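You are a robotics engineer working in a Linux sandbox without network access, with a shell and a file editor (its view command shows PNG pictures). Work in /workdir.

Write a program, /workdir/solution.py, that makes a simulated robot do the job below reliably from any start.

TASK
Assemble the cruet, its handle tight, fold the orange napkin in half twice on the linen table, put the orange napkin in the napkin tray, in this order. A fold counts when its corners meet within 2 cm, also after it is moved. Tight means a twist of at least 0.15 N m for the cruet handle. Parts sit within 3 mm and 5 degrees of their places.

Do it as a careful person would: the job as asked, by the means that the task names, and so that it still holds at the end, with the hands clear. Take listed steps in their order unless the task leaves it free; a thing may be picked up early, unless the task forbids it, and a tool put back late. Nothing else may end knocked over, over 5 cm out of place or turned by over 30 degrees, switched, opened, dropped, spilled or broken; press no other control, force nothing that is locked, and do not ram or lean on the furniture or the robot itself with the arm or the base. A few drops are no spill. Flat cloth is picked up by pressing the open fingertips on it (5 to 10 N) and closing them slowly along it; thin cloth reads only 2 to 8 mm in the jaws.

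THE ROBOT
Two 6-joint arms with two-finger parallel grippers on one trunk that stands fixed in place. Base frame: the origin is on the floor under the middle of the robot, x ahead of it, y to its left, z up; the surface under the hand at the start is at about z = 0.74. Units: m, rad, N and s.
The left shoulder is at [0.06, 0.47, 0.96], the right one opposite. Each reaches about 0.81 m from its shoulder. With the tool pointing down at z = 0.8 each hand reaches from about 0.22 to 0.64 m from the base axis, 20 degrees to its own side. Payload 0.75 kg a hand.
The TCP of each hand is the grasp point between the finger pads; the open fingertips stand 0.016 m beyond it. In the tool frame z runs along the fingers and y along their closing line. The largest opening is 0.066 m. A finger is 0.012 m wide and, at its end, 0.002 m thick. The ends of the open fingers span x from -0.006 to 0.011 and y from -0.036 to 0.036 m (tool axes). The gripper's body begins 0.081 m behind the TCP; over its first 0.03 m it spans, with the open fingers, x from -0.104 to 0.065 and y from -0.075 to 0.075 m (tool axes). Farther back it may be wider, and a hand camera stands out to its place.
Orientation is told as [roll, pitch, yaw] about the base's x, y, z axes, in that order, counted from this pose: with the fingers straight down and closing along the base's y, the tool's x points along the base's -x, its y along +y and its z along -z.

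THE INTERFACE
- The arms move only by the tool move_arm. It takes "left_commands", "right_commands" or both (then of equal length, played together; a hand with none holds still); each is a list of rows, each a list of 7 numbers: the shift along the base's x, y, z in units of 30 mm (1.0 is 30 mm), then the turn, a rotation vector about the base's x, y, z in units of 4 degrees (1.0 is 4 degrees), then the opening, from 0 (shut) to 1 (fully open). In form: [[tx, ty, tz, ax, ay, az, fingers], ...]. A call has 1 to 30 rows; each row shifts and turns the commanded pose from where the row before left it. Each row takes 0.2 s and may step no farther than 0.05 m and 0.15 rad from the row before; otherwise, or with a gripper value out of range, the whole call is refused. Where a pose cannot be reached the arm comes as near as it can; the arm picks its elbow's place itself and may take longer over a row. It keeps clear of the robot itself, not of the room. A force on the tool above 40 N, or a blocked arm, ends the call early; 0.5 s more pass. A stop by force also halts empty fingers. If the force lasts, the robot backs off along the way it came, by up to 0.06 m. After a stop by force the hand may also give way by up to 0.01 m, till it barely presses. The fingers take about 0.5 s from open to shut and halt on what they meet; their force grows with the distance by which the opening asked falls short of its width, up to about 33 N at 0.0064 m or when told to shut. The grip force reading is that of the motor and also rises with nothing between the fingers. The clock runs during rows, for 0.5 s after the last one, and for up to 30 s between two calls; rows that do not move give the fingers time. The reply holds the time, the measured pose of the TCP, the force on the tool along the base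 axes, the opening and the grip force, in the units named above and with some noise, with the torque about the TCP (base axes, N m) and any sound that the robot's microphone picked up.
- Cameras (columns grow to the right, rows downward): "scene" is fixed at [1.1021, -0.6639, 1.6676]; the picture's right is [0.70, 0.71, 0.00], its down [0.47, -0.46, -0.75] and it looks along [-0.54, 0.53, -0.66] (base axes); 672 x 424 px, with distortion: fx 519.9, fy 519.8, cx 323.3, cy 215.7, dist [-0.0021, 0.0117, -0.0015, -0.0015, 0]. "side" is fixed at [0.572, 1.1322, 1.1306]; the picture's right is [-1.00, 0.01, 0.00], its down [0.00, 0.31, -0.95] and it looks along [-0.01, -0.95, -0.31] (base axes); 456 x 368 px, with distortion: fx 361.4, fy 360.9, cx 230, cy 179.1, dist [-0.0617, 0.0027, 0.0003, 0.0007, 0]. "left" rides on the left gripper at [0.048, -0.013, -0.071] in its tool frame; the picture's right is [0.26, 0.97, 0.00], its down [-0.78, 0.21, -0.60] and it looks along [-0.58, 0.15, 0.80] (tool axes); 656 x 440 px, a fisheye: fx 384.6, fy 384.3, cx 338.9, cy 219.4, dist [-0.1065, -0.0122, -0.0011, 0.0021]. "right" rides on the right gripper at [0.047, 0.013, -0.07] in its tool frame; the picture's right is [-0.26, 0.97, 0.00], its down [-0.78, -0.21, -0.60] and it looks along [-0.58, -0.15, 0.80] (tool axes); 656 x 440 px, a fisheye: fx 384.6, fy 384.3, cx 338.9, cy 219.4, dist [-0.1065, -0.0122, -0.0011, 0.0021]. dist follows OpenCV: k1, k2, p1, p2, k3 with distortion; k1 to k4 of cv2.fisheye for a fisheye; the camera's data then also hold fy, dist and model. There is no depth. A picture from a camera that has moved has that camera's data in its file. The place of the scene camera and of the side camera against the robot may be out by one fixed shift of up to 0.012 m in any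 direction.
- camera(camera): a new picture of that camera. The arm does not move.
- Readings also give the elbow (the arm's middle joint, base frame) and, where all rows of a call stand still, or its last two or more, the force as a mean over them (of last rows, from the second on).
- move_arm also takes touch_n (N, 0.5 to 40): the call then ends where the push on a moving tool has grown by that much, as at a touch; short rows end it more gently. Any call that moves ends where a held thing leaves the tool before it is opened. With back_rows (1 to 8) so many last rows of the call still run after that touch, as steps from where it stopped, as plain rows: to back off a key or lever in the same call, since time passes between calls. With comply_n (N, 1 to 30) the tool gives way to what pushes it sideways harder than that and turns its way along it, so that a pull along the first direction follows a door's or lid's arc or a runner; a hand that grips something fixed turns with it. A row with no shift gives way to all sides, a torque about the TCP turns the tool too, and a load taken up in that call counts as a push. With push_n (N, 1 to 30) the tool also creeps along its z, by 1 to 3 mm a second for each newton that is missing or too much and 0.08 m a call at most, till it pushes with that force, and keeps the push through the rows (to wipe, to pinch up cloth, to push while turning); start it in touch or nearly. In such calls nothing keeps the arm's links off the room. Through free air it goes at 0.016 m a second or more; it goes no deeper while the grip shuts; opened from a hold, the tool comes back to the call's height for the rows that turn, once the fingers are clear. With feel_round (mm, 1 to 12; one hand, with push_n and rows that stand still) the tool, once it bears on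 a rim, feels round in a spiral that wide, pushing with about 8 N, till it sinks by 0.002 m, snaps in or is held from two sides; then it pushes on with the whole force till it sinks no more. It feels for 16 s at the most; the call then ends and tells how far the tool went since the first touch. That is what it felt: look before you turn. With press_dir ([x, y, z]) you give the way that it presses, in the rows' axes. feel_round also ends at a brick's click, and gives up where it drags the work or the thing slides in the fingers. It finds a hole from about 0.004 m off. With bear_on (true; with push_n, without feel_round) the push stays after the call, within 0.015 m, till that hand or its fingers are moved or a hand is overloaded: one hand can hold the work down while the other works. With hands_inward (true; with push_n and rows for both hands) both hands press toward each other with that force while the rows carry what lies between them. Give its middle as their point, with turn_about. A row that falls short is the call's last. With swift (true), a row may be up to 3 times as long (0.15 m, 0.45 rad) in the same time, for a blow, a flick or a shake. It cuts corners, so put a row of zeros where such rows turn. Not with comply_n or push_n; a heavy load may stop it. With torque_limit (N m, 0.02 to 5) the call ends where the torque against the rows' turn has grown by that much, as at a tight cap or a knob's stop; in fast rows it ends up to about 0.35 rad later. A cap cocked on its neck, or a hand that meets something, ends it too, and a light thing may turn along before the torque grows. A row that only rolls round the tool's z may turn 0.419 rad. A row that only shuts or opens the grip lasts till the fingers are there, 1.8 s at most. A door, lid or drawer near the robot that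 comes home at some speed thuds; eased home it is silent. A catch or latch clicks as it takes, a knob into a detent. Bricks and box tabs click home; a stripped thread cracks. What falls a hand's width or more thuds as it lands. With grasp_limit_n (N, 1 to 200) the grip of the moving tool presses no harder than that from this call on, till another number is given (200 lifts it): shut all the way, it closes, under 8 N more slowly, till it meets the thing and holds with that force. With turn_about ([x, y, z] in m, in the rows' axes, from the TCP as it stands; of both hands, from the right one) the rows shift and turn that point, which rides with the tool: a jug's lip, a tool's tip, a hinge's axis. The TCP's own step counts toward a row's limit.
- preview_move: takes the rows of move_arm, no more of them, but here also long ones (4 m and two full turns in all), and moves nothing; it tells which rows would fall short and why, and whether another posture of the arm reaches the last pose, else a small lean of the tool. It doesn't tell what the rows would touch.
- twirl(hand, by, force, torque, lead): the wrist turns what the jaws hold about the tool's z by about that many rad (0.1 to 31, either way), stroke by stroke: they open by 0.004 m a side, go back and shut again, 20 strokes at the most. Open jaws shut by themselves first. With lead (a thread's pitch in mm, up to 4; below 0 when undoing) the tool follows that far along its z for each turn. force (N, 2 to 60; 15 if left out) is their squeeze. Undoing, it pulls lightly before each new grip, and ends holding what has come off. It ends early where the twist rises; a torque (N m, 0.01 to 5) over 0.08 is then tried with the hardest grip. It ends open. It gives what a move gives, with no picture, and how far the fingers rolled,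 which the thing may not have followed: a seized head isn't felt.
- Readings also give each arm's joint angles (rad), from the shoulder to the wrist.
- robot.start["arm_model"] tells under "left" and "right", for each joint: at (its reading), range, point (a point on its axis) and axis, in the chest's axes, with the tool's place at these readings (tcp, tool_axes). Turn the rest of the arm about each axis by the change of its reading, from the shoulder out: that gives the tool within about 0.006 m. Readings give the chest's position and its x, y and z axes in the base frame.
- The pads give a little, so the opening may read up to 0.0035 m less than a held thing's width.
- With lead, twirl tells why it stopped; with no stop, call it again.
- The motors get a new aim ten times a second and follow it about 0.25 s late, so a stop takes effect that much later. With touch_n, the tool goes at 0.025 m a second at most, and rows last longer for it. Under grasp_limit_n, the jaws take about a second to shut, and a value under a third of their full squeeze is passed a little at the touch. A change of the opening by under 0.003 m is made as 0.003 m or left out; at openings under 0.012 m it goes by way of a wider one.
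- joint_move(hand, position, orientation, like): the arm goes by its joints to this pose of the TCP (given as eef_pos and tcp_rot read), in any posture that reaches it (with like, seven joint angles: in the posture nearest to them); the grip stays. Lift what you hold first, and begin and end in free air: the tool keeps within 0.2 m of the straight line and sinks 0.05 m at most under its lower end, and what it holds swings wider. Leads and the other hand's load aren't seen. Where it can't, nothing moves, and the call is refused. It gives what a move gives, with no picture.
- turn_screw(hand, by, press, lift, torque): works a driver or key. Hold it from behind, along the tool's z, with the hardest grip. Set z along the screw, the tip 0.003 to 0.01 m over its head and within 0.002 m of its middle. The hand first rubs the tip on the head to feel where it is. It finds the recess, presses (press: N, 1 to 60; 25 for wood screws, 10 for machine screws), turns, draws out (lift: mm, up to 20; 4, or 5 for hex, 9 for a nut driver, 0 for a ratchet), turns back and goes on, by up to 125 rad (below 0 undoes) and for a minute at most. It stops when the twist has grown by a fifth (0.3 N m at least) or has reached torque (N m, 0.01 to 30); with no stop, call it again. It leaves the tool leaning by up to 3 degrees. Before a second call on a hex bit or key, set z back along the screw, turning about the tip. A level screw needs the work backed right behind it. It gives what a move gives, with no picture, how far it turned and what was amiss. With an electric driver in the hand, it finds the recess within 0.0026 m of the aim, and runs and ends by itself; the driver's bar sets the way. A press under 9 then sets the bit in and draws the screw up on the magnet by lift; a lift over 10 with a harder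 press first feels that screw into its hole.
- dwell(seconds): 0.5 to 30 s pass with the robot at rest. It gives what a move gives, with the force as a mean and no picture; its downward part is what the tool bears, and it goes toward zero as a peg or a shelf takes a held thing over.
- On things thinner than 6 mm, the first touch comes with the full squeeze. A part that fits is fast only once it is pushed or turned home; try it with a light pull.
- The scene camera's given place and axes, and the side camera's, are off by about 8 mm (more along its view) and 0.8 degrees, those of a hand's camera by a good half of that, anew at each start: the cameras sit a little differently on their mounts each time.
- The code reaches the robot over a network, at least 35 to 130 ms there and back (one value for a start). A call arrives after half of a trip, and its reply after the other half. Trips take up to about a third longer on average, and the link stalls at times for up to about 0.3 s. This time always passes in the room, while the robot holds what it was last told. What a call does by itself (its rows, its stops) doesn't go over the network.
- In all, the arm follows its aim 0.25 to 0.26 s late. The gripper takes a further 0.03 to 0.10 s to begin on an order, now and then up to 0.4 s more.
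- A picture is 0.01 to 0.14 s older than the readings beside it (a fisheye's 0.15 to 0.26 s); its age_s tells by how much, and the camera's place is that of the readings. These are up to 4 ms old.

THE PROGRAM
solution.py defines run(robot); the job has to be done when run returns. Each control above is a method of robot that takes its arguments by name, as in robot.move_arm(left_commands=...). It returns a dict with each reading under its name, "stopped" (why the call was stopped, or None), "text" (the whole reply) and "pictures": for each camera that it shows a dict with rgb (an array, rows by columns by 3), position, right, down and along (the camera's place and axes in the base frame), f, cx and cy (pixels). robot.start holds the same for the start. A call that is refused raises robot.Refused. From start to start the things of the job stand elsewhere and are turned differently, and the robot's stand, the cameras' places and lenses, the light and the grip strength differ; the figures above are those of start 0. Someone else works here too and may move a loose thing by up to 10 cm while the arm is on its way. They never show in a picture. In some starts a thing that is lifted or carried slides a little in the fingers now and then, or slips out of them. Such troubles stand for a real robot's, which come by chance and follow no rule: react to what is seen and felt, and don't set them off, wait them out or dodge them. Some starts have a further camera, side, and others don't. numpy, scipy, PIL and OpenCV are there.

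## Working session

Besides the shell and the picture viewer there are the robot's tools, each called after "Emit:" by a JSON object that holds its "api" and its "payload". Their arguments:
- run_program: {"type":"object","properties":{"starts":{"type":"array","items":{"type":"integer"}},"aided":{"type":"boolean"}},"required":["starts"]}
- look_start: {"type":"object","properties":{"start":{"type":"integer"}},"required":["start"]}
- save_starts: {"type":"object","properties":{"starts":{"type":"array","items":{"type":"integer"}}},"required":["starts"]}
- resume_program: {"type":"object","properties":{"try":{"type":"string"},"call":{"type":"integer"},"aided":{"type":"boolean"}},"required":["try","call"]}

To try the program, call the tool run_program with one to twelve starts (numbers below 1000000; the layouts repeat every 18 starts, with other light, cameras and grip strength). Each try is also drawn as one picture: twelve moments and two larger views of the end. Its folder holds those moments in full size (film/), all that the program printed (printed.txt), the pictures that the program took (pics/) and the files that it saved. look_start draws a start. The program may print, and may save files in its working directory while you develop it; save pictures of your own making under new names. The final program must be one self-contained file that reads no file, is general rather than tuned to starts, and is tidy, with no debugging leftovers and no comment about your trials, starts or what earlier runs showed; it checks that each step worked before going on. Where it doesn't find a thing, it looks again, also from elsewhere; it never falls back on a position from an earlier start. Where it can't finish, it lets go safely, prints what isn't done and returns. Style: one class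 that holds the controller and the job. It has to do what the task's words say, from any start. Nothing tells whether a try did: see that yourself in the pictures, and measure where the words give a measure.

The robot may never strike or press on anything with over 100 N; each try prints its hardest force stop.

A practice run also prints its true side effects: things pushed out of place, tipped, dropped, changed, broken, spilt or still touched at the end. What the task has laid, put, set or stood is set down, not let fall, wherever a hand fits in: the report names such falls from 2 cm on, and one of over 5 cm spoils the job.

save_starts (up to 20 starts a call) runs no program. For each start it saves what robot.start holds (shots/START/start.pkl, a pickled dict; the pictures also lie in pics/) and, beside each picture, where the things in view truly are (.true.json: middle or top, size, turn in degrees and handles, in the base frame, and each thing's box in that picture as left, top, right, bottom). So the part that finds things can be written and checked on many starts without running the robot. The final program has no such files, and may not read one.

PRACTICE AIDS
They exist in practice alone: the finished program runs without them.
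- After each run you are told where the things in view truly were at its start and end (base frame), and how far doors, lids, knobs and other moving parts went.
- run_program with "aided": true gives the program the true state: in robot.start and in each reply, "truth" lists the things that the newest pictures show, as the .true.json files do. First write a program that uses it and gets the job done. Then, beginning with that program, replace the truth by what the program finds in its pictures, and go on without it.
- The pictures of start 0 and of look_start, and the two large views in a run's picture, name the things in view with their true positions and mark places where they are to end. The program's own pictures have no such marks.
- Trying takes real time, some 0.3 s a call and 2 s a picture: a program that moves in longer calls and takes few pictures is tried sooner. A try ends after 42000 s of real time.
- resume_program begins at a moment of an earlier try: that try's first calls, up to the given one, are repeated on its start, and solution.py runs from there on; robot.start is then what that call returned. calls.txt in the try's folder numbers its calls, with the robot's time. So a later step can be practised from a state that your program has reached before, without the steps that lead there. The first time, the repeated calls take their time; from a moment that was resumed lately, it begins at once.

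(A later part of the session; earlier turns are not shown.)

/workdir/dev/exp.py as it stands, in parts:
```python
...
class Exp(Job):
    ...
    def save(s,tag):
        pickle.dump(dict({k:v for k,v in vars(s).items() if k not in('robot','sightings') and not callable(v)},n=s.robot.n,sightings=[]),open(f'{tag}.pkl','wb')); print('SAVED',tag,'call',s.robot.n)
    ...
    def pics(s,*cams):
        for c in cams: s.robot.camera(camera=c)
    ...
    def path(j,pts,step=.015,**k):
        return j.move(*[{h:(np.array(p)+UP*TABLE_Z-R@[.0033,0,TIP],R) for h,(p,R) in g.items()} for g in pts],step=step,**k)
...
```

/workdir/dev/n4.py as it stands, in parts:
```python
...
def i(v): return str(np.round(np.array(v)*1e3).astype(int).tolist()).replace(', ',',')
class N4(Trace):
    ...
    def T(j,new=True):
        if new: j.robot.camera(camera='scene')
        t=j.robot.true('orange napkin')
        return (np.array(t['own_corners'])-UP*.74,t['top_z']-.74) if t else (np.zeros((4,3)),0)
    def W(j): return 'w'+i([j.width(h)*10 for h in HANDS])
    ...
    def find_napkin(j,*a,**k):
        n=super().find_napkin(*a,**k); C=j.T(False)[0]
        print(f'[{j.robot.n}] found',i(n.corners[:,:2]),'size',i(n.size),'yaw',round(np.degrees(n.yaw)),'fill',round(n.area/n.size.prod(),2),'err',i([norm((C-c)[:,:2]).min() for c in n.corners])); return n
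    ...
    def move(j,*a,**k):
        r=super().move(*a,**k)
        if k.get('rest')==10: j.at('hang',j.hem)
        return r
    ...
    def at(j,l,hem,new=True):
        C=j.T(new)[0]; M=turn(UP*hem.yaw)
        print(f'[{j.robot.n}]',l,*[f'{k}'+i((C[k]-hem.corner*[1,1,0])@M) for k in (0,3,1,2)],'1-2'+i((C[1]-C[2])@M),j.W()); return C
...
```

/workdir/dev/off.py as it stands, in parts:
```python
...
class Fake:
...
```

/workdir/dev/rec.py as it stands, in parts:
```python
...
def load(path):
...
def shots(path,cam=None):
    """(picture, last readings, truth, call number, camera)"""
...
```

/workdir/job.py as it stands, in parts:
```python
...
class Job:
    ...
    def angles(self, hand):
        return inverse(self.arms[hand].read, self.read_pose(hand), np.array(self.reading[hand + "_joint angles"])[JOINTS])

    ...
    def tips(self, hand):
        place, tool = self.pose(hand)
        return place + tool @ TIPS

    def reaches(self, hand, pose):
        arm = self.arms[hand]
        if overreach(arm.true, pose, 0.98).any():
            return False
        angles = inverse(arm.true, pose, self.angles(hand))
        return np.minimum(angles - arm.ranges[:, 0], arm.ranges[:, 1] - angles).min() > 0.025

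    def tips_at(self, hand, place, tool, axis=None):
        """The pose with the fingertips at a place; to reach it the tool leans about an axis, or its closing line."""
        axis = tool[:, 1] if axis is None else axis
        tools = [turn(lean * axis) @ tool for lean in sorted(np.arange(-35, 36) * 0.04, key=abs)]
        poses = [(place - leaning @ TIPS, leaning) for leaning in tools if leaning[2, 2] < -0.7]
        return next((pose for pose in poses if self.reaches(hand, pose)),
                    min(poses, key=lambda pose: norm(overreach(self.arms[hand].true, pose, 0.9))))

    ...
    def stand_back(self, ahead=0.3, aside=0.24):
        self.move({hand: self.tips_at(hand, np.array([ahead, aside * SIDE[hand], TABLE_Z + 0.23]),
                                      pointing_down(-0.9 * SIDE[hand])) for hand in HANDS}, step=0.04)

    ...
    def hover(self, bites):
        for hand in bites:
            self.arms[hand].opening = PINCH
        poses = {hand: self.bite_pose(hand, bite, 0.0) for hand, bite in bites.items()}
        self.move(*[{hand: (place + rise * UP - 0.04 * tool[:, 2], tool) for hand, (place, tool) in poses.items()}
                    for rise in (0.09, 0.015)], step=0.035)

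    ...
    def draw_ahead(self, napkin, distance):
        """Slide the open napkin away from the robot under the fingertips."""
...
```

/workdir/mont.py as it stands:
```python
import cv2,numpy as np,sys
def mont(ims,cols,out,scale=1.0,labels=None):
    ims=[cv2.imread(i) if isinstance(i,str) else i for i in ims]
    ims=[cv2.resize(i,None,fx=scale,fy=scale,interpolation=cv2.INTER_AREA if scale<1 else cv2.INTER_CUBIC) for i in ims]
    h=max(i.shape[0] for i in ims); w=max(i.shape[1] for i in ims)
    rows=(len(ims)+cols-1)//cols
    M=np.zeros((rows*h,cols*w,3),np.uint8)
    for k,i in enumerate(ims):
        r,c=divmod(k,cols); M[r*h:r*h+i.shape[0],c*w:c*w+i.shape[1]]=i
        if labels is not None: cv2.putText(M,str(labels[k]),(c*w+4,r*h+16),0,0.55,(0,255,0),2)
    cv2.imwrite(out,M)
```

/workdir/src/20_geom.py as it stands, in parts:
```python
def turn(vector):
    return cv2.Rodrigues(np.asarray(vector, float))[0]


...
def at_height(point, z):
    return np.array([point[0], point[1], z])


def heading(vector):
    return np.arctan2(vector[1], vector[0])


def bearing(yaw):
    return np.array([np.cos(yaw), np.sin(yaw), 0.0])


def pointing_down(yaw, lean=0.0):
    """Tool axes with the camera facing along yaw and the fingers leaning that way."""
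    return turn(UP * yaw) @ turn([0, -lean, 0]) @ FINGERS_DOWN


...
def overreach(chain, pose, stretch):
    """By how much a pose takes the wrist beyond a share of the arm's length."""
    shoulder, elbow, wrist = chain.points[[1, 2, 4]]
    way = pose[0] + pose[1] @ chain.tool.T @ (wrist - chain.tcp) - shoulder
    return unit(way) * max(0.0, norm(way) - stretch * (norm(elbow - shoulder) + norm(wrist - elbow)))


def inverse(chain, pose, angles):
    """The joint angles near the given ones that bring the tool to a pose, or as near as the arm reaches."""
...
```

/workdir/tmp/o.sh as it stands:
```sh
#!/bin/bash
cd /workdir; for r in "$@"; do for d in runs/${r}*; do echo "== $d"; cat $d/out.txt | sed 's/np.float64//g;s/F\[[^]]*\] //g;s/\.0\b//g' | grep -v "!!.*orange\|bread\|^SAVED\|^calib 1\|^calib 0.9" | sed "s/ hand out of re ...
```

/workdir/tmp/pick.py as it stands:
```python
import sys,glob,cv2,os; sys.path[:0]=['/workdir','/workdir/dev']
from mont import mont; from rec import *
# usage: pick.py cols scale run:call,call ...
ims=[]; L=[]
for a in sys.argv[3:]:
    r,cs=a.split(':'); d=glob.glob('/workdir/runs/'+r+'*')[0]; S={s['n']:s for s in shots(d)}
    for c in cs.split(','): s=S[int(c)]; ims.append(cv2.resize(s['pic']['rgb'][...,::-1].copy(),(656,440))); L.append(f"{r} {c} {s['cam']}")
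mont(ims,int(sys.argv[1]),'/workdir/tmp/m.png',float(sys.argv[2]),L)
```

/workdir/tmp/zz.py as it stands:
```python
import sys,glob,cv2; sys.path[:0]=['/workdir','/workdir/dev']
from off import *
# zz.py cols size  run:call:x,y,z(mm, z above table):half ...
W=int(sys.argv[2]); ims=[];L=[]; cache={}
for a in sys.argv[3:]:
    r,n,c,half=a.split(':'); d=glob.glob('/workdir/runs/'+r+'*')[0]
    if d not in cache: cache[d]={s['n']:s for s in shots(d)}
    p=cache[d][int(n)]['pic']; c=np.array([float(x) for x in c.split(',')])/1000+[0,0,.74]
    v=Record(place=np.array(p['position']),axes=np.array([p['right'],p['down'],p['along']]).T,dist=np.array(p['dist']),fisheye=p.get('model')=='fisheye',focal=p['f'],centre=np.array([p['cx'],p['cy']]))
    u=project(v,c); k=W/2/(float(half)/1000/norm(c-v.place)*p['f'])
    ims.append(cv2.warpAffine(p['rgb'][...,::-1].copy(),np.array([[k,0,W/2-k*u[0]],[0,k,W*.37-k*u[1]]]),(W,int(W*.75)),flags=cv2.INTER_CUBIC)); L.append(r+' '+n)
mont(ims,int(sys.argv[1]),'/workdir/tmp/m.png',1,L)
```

```bash
cd /workdir && tmp/o.sh 079 | grep -v "found\|take_hem True"
```

```text
== runs/079_start0
[44] pinch l0[5,0] r1[4,0] w[42,53]
[50] hang 0[2,353,353] 3[-6,353,25] 1[0,-2,348] 2[0,3,20] 1-2[0,-5,328] w[18,19]
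[53] aim moved [1,1] 48.5 L 355 0[126,353,132] 1[122,-3,130] 2[1,-1,1] 3[4,351,1] w[18,19]
[56] aim moved [0,1] 48.4 L 355 0[64,351,63] 1[61,-3,61] 2[1,-1,1] 3[3,350,1] w[18,19]
[60] ## released 0-3[4,0,1] 1-2[15,0,1] gaps [4,15] top 17
[64] ## fold1 0-3[1,-1,1] 1-2[20,4,1] gaps [1,21] top 16
[78] pinch l r0[5,3] 3[4,3] w[61,109]
[84] hang 0[-1,-1,356] 3[-5,2,345] 1[5,18,36] 2[4,7,31] 1-2[1,11,5] w[24,32]
[87] aim moved [4,11] 39.4 L 165 0[114,8,130] 1[26,-8,3] 2[1,0,1] 3[110,11,119] w[24,32]
[90] aim moved [0,0] 39.4 L 165 0[73,1,67] 1[26,-8,3] 2[1,0,1] 3[69,4,57] w[24,32]
[94] ## released 0-3[1,-6,1] 1-2[23,-11,1] 3-2[22,2,1] gaps [6,26,22,8,24,14] top 36
[98] ## fold2 0-3[2,-2,1] 1-2[24,-12,1] 3-2[9,8,0] gaps [3,27,12,22,12,25] top 37
[101] tray 0.75 [439,321,770] 91 ('[445,320,755]', -90)
[112] pinch l w[18,0]
[118] ## tray 0-3[72,2,-33] 1-2[16,-5,-19] 3-2[-9,20,-16] gaps [80,25,27,62,83,35] top 56
   in tray [-8,-26,-2] tray [445,320,755] -90
== runs/079_start1
[57] pinch l0[4,-2] r1[3,-1] w[27,71]
[63] hang 0[4,344,372] 3[-2,348,23] 1[2,6,348] 2[11,-3,23] 1-2[-9,9,325] w[17,14]
[66] aim moved [14,1] 50 L 355 0[123,340,154] 1[109,3,129] 2[0,-2,1] 3[3,350,1] w[17,14]
[69] aim moved [1,0] 50.2 L 355 0[66,343,85] 1[60,6,58] 2[0,-2,1] 3[4,349,1] w[17,14]
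[73] ## released 0-3[5,4,10] 1-2[2,15,0] gaps [12,15] top 19
[77] ## fold1 0-3[5,4,7] 1-2[6,16,1] gaps [9,17] top 16
[91] pinch l r0[4,5] 3[8,1] w[31,17]
[97] hang 0[3,8,367] 3[-19,69,229] 1[20,27,33] 2[24,168,1] 1-2[-3,-140,32] w[27,17]
[100] aim moved [28,17] 48.7 L 174 0[97,-7,144] 1[-8,27,11] 2[-7,148,0] 3[80,60,8] w[27,17]
[103] aim moved [-6,20] 48.7 L 174 0[82,-11,78] 1[-2,8,11] 2[-2,128,0] 3[84,47,8] w[27,17]
[107] ## released 0-3[-85,-33,12] 1-2[0,-120,11] 3-2[93,-68,1] gaps [92,120,116,20,103,107] top 46
  ** [109]  left OOR: row 25 (row 25: the arm would meet the robot's body; short by 0.004 m and 0 rad)
[111] ## fold2 0-3[-90,-51,2] 1-2[10,-120,15] 3-2[108,-55,5] gaps [103,122,122,19,108,119] top 42
bad fold
== runs/079_start2
[44] pinch l0[-4,7] r1[0,-4] w[19,19]
[50] hang 0[-8,355,349] 3[-8,350,22] 1[-2,0,351] 2[0,1,22] 1-2[-2,-1,329] w[15,19]
[53] aim moved [0,2] 48.2 L 358 0[116,356,129] 1[123,0,132] 2[-3,-2,1] 3[-7,352,1] w[15,19]
[56] aim moved [0,0] 48.3 L 358 0[56,356,60] 1[58,0,61] 2[-4,-1,1] 3[-6,352,1] w[15,19]
[60] ## released 0-3[5,2,0] 1-2[18,2,1] gaps [5,18] top 16
[64] ## fold1 0-3[0,1,0] 1-2[21,4,1] gaps [1,21] top 17
[77] pinch l r0[1,-4] 3[2,-5] w[53,22]
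[83] hang 0[-3,5,358] 3[-2,0,348] 1[-1,12,35] 2[5,14,17] 1-2[-6,-2,18] w[25,22]
[86] aim moved [-1,27] 37.5 L 177 0[116,4,137] 1[34,-17,9] 2[-4,-7,1] 3[118,0,128] w[25,22]
[89] aim moved [4,-25] 37.5 L 177 0[69,32,69] 1[31,8,9] 2[-7,18,1] 3[69,27,59] w[25,22]
[93] ## released 0-3[-12,6,-2] 1-2[33,-20,1] 3-2[35,-21,2] gaps [14,39,41,12,27,2] top 41
[97] ## fold2 0-3[-24,5,0] 1-2[38,-11,6] 3-2[3,-7,0] gaps [25,40,7,60,21,35] top 35
bad fold
== runs/079_start3
[56] pinch l0[0,-5] r1[4,4] w[17,63]
[62] hang 0[8,350,371] 3[-5,371,39] 1[4,10,349] 2[2,22,21] 1-2[2,-11,328] w[17,15]
[65] aim moved [-4,25] 48.7 L 357 0[136,326,150] 1[133,-14,128] 2[5,-2,1] 3[34,349,1] w[17,15]
[68] aim moved [0,-1] 43.8 L 357 0[38,354,81] 1[62,18,57] 2[5,-1,1] 3[3,352,1] w[17,15]
[72] ## released 0-3[-4,-22,0] 1-2[42,8,3] gaps [23,43] top 27
[76] ## fold1 0-3[-10,-23,0] 1-2[26,12,2] gaps [25,29] top 26
[89] pinch l r0[25,3] 3[1,12] w[70,23]
[95] hang 0[6,-2,346] 3[5,13,352] 1[16,20,61] 2[8,6,35] 1-2[7,14,26] w[27,23]
[98] aim moved [32,-4] 48.7 L 168 0[96,2,122] 1[28,18,10] 2[-9,18,5] 3[94,16,127] w[27,23]
[101] aim moved [-19,19] 40.7 L 168 0[99,-11,56] 1[45,4,10] 2[8,-3,6] 3[95,3,61] w[27,23]
[105] ## released 0-3[-1,-17,3] 1-2[38,-1,4] 3-2[21,8,-1] gaps [17,38,22,20,22,20] top 36
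  ** [107]  left OOR: row 27 (row 27: the arm would meet the robot's body; short by 0.004 m and 0 rad)
[109] ## fold2 0-3[-23,-11,-1] 1-2[38,0,0] 3-2[13,8,1] gaps [25,38,15,48,10,26] top 29
bad fold
```

```bash
cd /workdir
python3 tmp/zz.py 4 320 079_start0:66:440,-50,0:220 079_start1:79:440,-50,0:220 079_start2:66:440,-50,0:220 079_start3:78:440,-50,0:220 079_start0:103:375,-40,0:140 079_start0:118:445,300,20:170 079_start2:99:365,-50,0:140 079_start3:111:400,-30,0:140; cp tmp/m.png tmp/m1.png; python3 tmp/pick.py 3 0.64 079_start0:86,87,90 079_start2:85,86,89
```

```text
(no output)
```

View /workdir/tmp/m1.png

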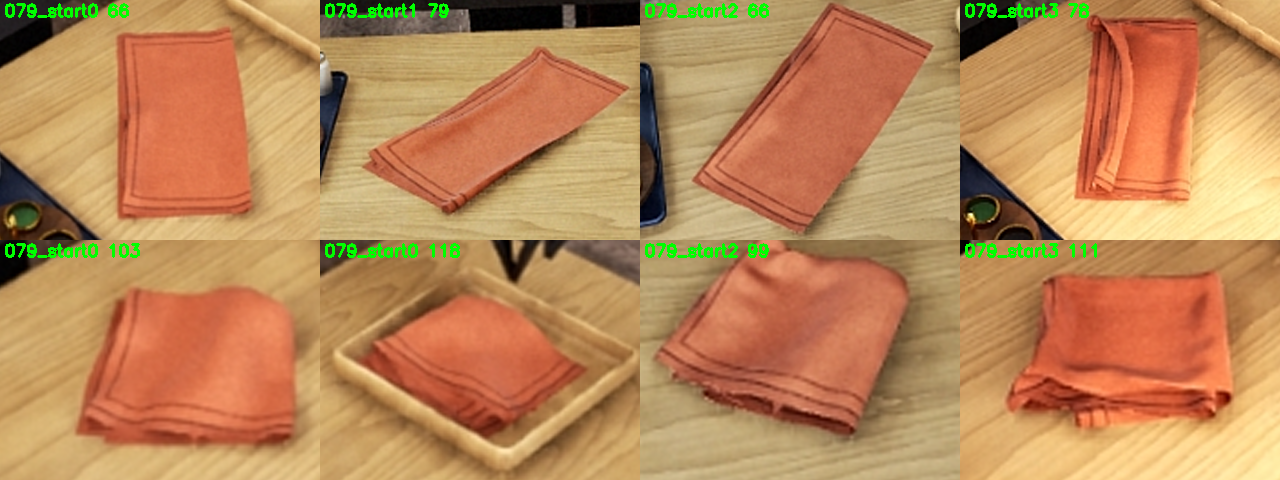

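View /workdir/tmp/m.png

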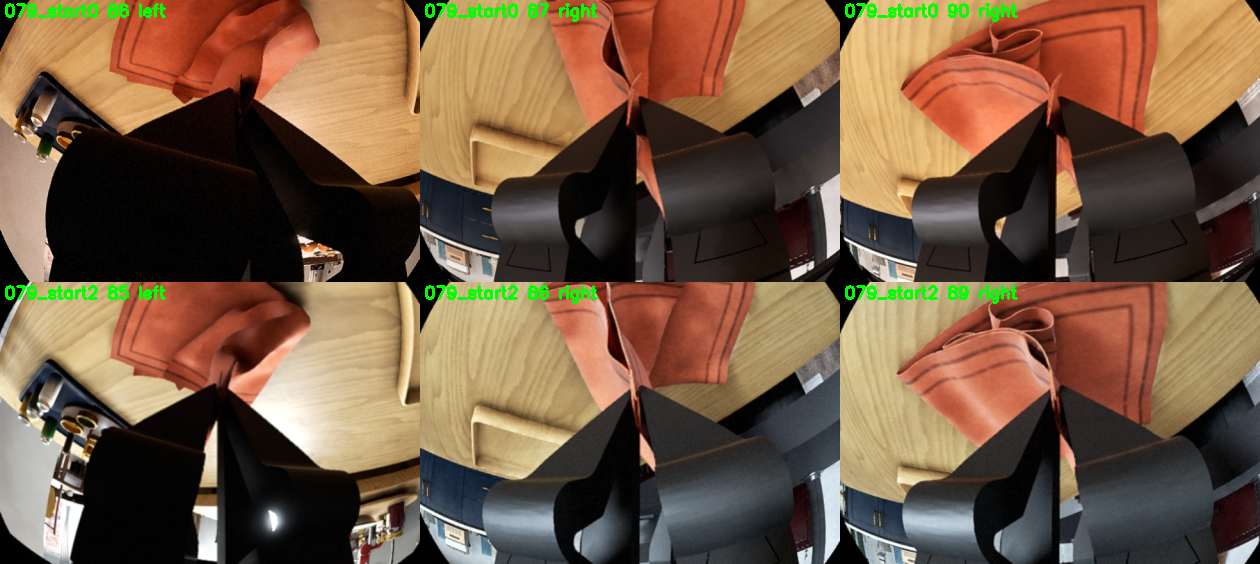

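```bash
cd /workdir
sed -n '/^def pointing_down/,/^def forward/p' src/20_geom.py
cat > dev/n6.py <<'E'
"""flat grips"""
from n4 import *
class N6(N4):
    def pinch(j,b): Job.pinch(j,b); print(f'[{j.robot.n}] pinch',j.W())
    def spade(j,hand,spot,yaw,opening,pitch=.78,inside=True):
        "lower fingertip at spot, fingers pointing along yaw"
        left=bearing(yaw+np.pi/2); tool=turn(-pitch*left)@pointing_down(yaw+SIDE[hand]*np.pi/2*(1 if inside else -1))
        n=bearing(yaw)*np.cos(pitch)+UP*np.sin(pitch)
        pose=(spot+(opening/2+.002)*n-tool@TIPS,tool)
        if not j.reaches(hand,pose): print('   no reach',hand,i(spot),pitch)
        return pose
    def C(j,l,*cams):
        j.pics(*cams); C,top=j.T(); print(f'[{j.robot.n}]',l,i(C),j.W(),*[h[0]+i(j.tips(h)-UP*.74) for h in HANDS]); return C+UP*.74
E
cat > solution.py <<'E'
import sys; sys.path[:0]=['/workdir/dev']
from n6 import *
def run(robot):
    j=N6(robot,'079_start0/survey'); j.draw_ahead(j.find_napkin(),.06); j.stand_back(); C=j.C('start'); j.save('ahead')
    yaw=heading(C[0]-C[1])-np.pi/2; way,left=bearing(yaw),bearing(yaw+np.pi/2)
    b=Record(edge=C[0],inward=-left,along=way,inset=.03,depth=.045,lean=0.)
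    j.hover({'left':b}); j.pinch({'left':b}); tool=j.pose('left')[1]
    j.move({'left':j.tips_at('left',C[0]+.03*way-.07*left+.09*UP,turn(-.5*way)@tool,way)},step=.015)
    j.arms['right'].opening=.03; at=lambda a,s,z:{'right':j.spade('right',at_height(C[0]+a*way-s*left,.74+z),yaw,.03)}
    j.move(at(-.02,.2,.08),at(-.02,.12,.02),at(-.02,.12,.004)); j.C('before','right'); j.save('before')
    j.move(at(.02,.12,.004),step=.01); j.C('under','right')
    j.move(at(.02,.22,.004),step=.01); j.C('half','right')
    j.move(at(.02,.3,.004),step=.01); j.C('end','right')
E
```

```text
def pointing_down(yaw, lean=0.0):
    """Tool axes with the camera facing along yaw and the fingers leaning that way."""
    return turn(UP * yaw) @ turn([0, -lean, 0]) @ FINGERS_DOWN


def viewpoint(target, height, yaw, back):
    """A tool pose at a height over the table from which the hand's camera sees a target."""
    return at_height(target - back * bearing(yaw), TABLE_Z + height), pointing_down(yaw)


def forward(chain, angles):
```

Emit:
{"api": "resume_program", "payload": {"try": "079_start0", "call": 25, "aided": true}}

```text
start 0: the program ran to its end; ended at 82 s after 37 calls; force stops 0; side effects: dinner napkin is still touched; picture: runs/080_start0/film.png
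truly, at the start (base frame, m): salt pot middle [0.355, -0.272, 0.775], turned -90.0 degrees; pepper pot middle [0.355, -0.342, 0.775], turned -90.0 degrees; oregano pot middle [0.433, -0.45, 0.775], turned -90.0 degrees; mustard pot middle [0.352, -0.418, 0.775], turned -90.0 degrees; cruet column middle [0.5, -0.45, 0.771], turned -90.0 degrees; cruet handle middle [0.55, -0.42, 0.764], turned -90.0 degrees; orange napkin middle [0.452, 0.001, 0.741], its own corners [[0.273, 0.178, 0.741], [0.278, -0.178, 0.741], [0.629, -0.172, 0.741], [0.625, 0.174, 0.741]], 98% lying open; linen table top [0.545, -0.02, 0.74], turned -90.0 degrees; napkin tray top [0.445, 0.32, 0.745], turned -90.0 degrees; cruet tray middle [0.445, -0.36, 0.746], turned -90.0 degrees; cruet stand middle [0.489, -0.324, 0.783], turned -90.0 degrees; napkin tray middle [0.445, 0.32, 0.755], turned -90.0 degrees
truly, at the end (base frame, m): salt pot middle [0.355, -0.272, 0.775], turned -90.0 degrees; pepper pot middle [0.355, -0.342, 0.775], turned -90.0 degrees; oregano pot middle [0.433, -0.45, 0.775], turned -90.0 degrees; mustard pot middle [0.352, -0.418, 0.775], turned -90.0 degrees; cruet column middle [0.5, -0.45, 0.771], turned -90.0 degrees; cruet handle middle [0.55, -0.42, 0.764], turned -90.0 degrees; orange napkin middle [0.505, 0.001, 0.754], its own corners [[0.35, 0.115, 0.817], [0.332, -0.169, 0.741], [0.686, -0.167, 0.741], [0.655, 0.188, 0.741]], 88% lying open; linen table top [0.545, -0.02, 0.74], turned -90.0 degrees; napkin tray top [0.446, 0.324, 0.745], turned -91.0 degrees; cruet stand middle [0.489, -0.324, 0.783], turned -90.0 degrees; cruet tray middle [0.445, -0.36, 0.746], turned -90.0 degrees; napkin tray middle [0.446, 0.324, 0.755], turned -91.0 degrees
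```

```bash
cd /workdir && tmp/o.sh 080; grep SAVED runs/080*/out.txt; cat > tmp/last.py <<'E'
import sys,glob,cv2,os; sys.path[:0]=['/workdir','/workdir/dev']
from mont import mont; from rec import *
# usage: last.py cols scale N x,y,z:half runs...   last N pictures; fixed cameras zoomed on the point
ims=[];L=[]; p,half=sys.argv[4].split(':'); p=np.array(list(map(float,p.split(','))))/1000+[0,0,.74]; half=float(half)/1000
for r in sys.argv[5:]:
    for s in [s for s in shots(glob.glob('/workdir/runs/'+r+'*')[0]) if s['n']][-int(sys.argv[3]):]:
        q=s['pic']; im=(255*(q['rgb'][...,::-1]/255)**.85).astype('uint8')
        if s['cam'] in('scene','side'):
            d=p-q['position']; z=d@q['along']; u=q['cx']+q['f']*(d@q['right'])/z; v=q['cy']+q['f']*(d@q['down'])/z; k=328/(q['f']*half/z)
            im=cv2.warpAffine(im,np.array([[k,0,328-k*u],[0,k,220-k*v]]),(656,440),flags=cv2.INTER_CUBIC)
        ims.append(im); L.append(f"{r} {s['n']} {s['cam']}")
mont(ims,int(sys.argv[1]),'/workdir/tmp/m.png',float(sys.argv[2]),L)
E
python3 tmp/last.py 4 0.5 8 400,0,50:290 080
```

```text
== runs/080_start0
[29] found [[268,176],[276,-176],[626,-172],[620,176]] size [366,356] yaw 0 fill 0.96 err [5,3,3,5]
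[42] start [[338,180,1],[340,-178,1],[688,-167,1],[655,187,1]] w[150,154] l[298,241,230] r[299,-242,224]
[49] pinch w[114,154]
  ** [51]  right OOR: row 20 (row 20: joint 6 at its end (1 is at the shoulder); short by 0.012 m and 0.122 rad)
[53] before [[350,115,77],[332,-169,1],[686,-167,1],[655,188,1]] w[24,302] l[368,110,91] r[327,-56,116]
   no reach right [359,60,744] 0.78
[56] under [[350,115,77],[332,-169,1],[686,-167,1],[655,188,1]] w[24,302] l[368,110,91] r[365,-57,113]
   no reach right [359,-40,744] 0.78
[59] half [[350,115,77],[332,-169,1],[686,-167,1],[655,188,1]] w[24,302] l[368,110,91] r[368,-156,118]
   no reach right [360,-120,744] 0.78
  ** [60]  right OOR: row 11 (row 11: joint 6 at its end (1 is at the shoulder); short by 0.009 m and 0.035 rad)
[62] end [[350,115,77],[332,-169,1],[686,-167,1],[655,188,1]] w[24,302] l[368,110,91] r[370,-239,126]
SAVED ahead call 42
SAVED before call 53
```

View /workdir/tmp/m.png

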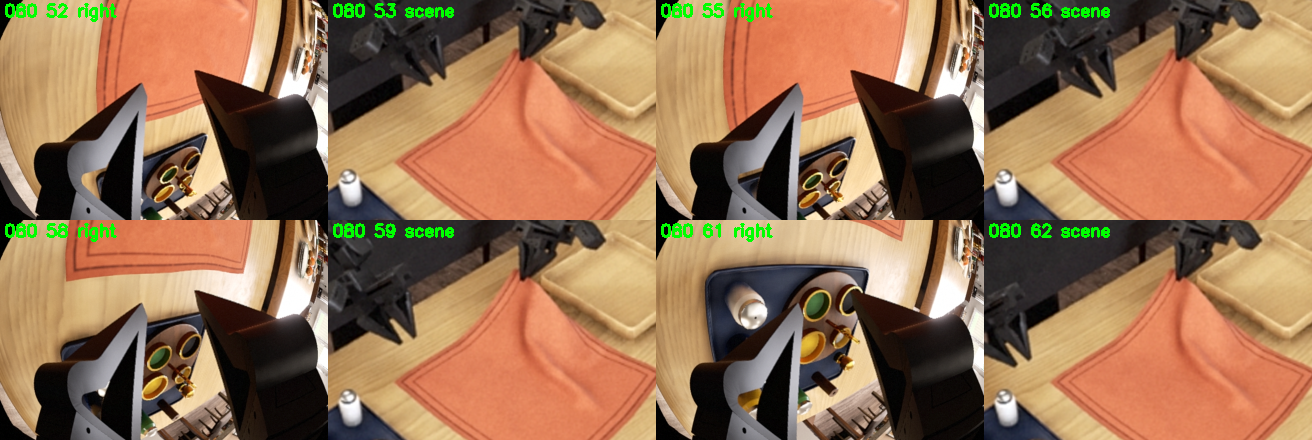

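```bash
cd /workdir && cat > tmp/t_reach.py <<'E'
import sys; sys.path[:0]=['/workdir/dev']
from off import *
import pickle
st=pickle.load(open('shots/0/start.pkl','rb')); j=Job(Fake(st)); print(np.round(j.arms['right'].ranges,2).tolist())
np.set_printoptions(precision=2)
def spade(hand,spot,yaw,pitch,inside=True,opening=.03):
    left=bearing(yaw+np.pi/2); tool=turn(-pitch*left)@pointing_down(yaw+SIDE[hand]*np.pi/2*(1 if inside else -1))
    return (spot+(opening/2+.002)*(bearing(yaw)*np.cos(pitch)+UP*np.sin(pitch))-tool@TIPS,tool)
h='right'; a=j.arms[h]
for y in (.1,.06,0,-.16):
  for z in (.744,.82):
    p=spade(h,np.array([.32,y,z]),0,.78); q=inverse(a.read,p,j.angles(h)); print(y,z,q,overreach(a.read,p,.98))
print(j.angles(h))
E
python3 tmp/t_reach.py; sed -n '/^def overreach/,/^def with_errors/p' src/20_geom.py; python3 - <<'E'
import sys; sys.path[:0]=['/workdir/dev']
from rec import *
for n,k,r in load(80):
    if r.get('n') in(51,54,60): print(r['right_joint angles'],r['right_eef_pos'],r['right_tcp_rot'],[x for x in r['text'].split('\n') if 'right joints allow' in x], r['stopped'])
E
```

```text
[[-3.05, 3.05], [-1.82, 1.22], [0.03, 3.11], [-3.05, 3.05], [-1.83, 2.2], [-3.05, 3.05]]
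0.1 0.744 [ 1.36  1.18  0.77 -0.85  1.16  3.27] [ 0.00  0.00 -0.00]
0.1 0.82 [ 1.36  1.04  0.79 -0.81  1.24  3.18] [ 0.00  0.00  0.00]
0.06 0.744 [ 1.35  1.01  1.12 -0.92  1.03  3.42] [ 0.00  0.00 -0.00]
0.06 0.82 [ 1.35  0.86  1.13 -0.87  1.12  3.30] [ 0.00  0.00  0.00]
0 0.744 [ 1.40  0.60  2.01 -0.11  0.05  1.67] [ 0.00  0.00 -0.00]
0 0.82 [ 1.32  0.68  1.50 -0.95  0.99  3.45] [ 0.00  0.00  0.00]
-0.16 0.744 [ 1.20  0.55  2.17  1.65 -0.72  0.96] [ 0.00  0.00 -0.00]
-0.16 0.82 [ 1.20  0.32  2.18 -1.25  0.76  3.78] [ 0.00  0.00  0.00]
[ 0.47 -0.07  1.92 -0.00  1.31  0.47]
def overreach(chain, pose, stretch):
    """By how much a pose takes the wrist beyond a share of the arm's length."""
    shoulder, elbow, wrist = chain.points[[1, 2, 4]]
    way = pose[0] + pose[1] @ chain.tool.T @ (wrist - chain.tcp) - shoulder
    return unit(way) * max(0.0, norm(way) - stretch * (norm(elbow - shoulder) + norm(wrist - elbow)))


def inverse(chain, pose, angles):
    """The joint angles near the given ones that bring the tool to a pose, or as near as the arm reaches."""
    pose = pose[0] - overreach(chain, pose, 0.993), pose[1]
    for _ in range(30):
        tcp, tool, axes, points = forward(chain, angles)
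        error = np.r_[pose[0] - tcp, turn_vector(pose[1] @ tool.T)]
        if np.abs(error).max() < 1e-6:
            break
        slope = np.c_[np.cross(axes, tcp - points), axes].T
        angles = angles + np.clip(np.linalg.solve(slope.T @ slope + 1e-5 * np.eye(6), slope.T @ error), -0.2, 0.2)
    return angles


def with_errors(chain, errors):
[1.216, 0.387, 0.0, 1.874, -0.934, 0.684, 3.047] [0.3188, -0.0636, 0.8674] [0.663, -0.106, -1.18] ["right joints allow a turn about the tool's z of: [0.0, -6.109]"] None
[1.129, 0.431, 0.0, 1.806, -0.901, 0.654, 2.955] [0.357, -0.0652, 0.8649] [0.656, -0.103, -1.196] ["right joints allow a turn about the tool's z of: [0.0, -5.934]"] None
[0.82, 0.023, 0.0, 2.4, -1.227, 0.368, 3.049] [0.361, -0.2468, 0.8769] [0.665, -0.121, -1.175] ["right joints allow a turn about the tool's z of: [0.0, -6.109]"] None
```

```bash
cd /workdir; sed -i 's/inside=True/inside=False/' dev/n6.py; sed -i "s|j=N6(robot,'079_start0/survey');.*|j=N6(robot,'080*/ahead'); C=j.C('start')|" solution.py
```

```text
(no output)
```

Emit:
{"api": "resume_program", "payload": {"try": "080_start0", "call": 42, "aided": true}}

```text
start 0: the program ran to its end; ended at 77 s after 20 calls; force stops 0; side effects: dinner napkin is still touched; picture: runs/081_start0/film.png
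truly, at the start (base frame, m): salt pot middle [0.355, -0.272, 0.775], turned -90.0 degrees; pepper pot middle [0.355, -0.342, 0.775], turned -90.0 degrees; oregano pot middle [0.433, -0.45, 0.775], turned -90.0 degrees; mustard pot middle [0.352, -0.418, 0.775], turned -90.0 degrees; cruet column middle [0.5, -0.45, 0.771], turned -90.0 degrees; cruet handle middle [0.55, -0.42, 0.764], turned -90.0 degrees; orange napkin middle [0.452, 0.001, 0.741], its own corners [[0.273, 0.178, 0.741], [0.278, -0.178, 0.741], [0.629, -0.172, 0.741], [0.625, 0.174, 0.741]], 98% lying open; linen table top [0.545, -0.02, 0.74], turned -90.0 degrees; napkin tray top [0.445, 0.32, 0.745], turned -90.0 degrees; cruet tray middle [0.445, -0.36, 0.746], turned -90.0 degrees; cruet stand middle [0.489, -0.324, 0.783], turned -90.0 degrees; napkin tray middle [0.445, 0.32, 0.755], turned -90.0 degrees
truly, at the end (base frame, m): salt pot middle [0.355, -0.272, 0.775], turned -90.0 degrees; pepper pot middle [0.355, -0.342, 0.775], turned -90.0 degrees; oregano pot middle [0.433, -0.45, 0.775], turned -90.0 degrees; mustard pot middle [0.352, -0.418, 0.775], turned -90.0 degrees; cruet column middle [0.5, -0.45, 0.771], turned -90.0 degrees; cruet handle middle [0.55, -0.42, 0.764], turned -90.0 degrees; orange napkin middle [0.504, 0.002, 0.754], its own corners [[0.345, 0.123, 0.826], [0.337, -0.166, 0.754], [0.685, -0.166, 0.741], [0.653, 0.189, 0.741]], 87% lying open; linen table top [0.545, -0.02, 0.74], turned -90.0 degrees; napkin tray top [0.446, 0.323, 0.745], turned -91.0 degrees; napkin tray middle [0.446, 0.323, 0.755], turned -91.0 degrees; cruet stand middle [0.489, -0.324, 0.783], turned -90.0 degrees; cruet tray middle [0.445, -0.36, 0.746], turned -90.0 degrees
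```

```bash
cd /workdir && tmp/o.sh 081; grep SAVED runs/081*/out.txt; python3 tmp/last.py 4 0.5 8 400,0,50:290 081
```

```text
== runs/081_start0
[43] start [[338,180,1],[340,-178,1],[688,-167,1],[655,187,1]] w[150,154] l[298,241,230] r[299,-242,224]
[49] pinch w[80,154]
[53] before [[345,123,85],[330,-164,1],[686,-166,1],[653,189,1]] w[82,302] l[367,110,92] r[331,60,16]
[56] under [[345,123,86],[328,-149,1],[685,-166,1],[653,189,1]] w[82,302] l[367,110,92] r[370,60,16]
[59] half [[345,123,86],[330,-155,1],[685,-166,1],[653,189,1]] w[82,302] l[367,110,92] r[370,-38,19]
[62] end [[345,123,86],[337,-166,14],[685,-166,1],[653,189,1]] w[82,302] l[367,110,92] r[371,-118,19]
SAVED before call 53
```

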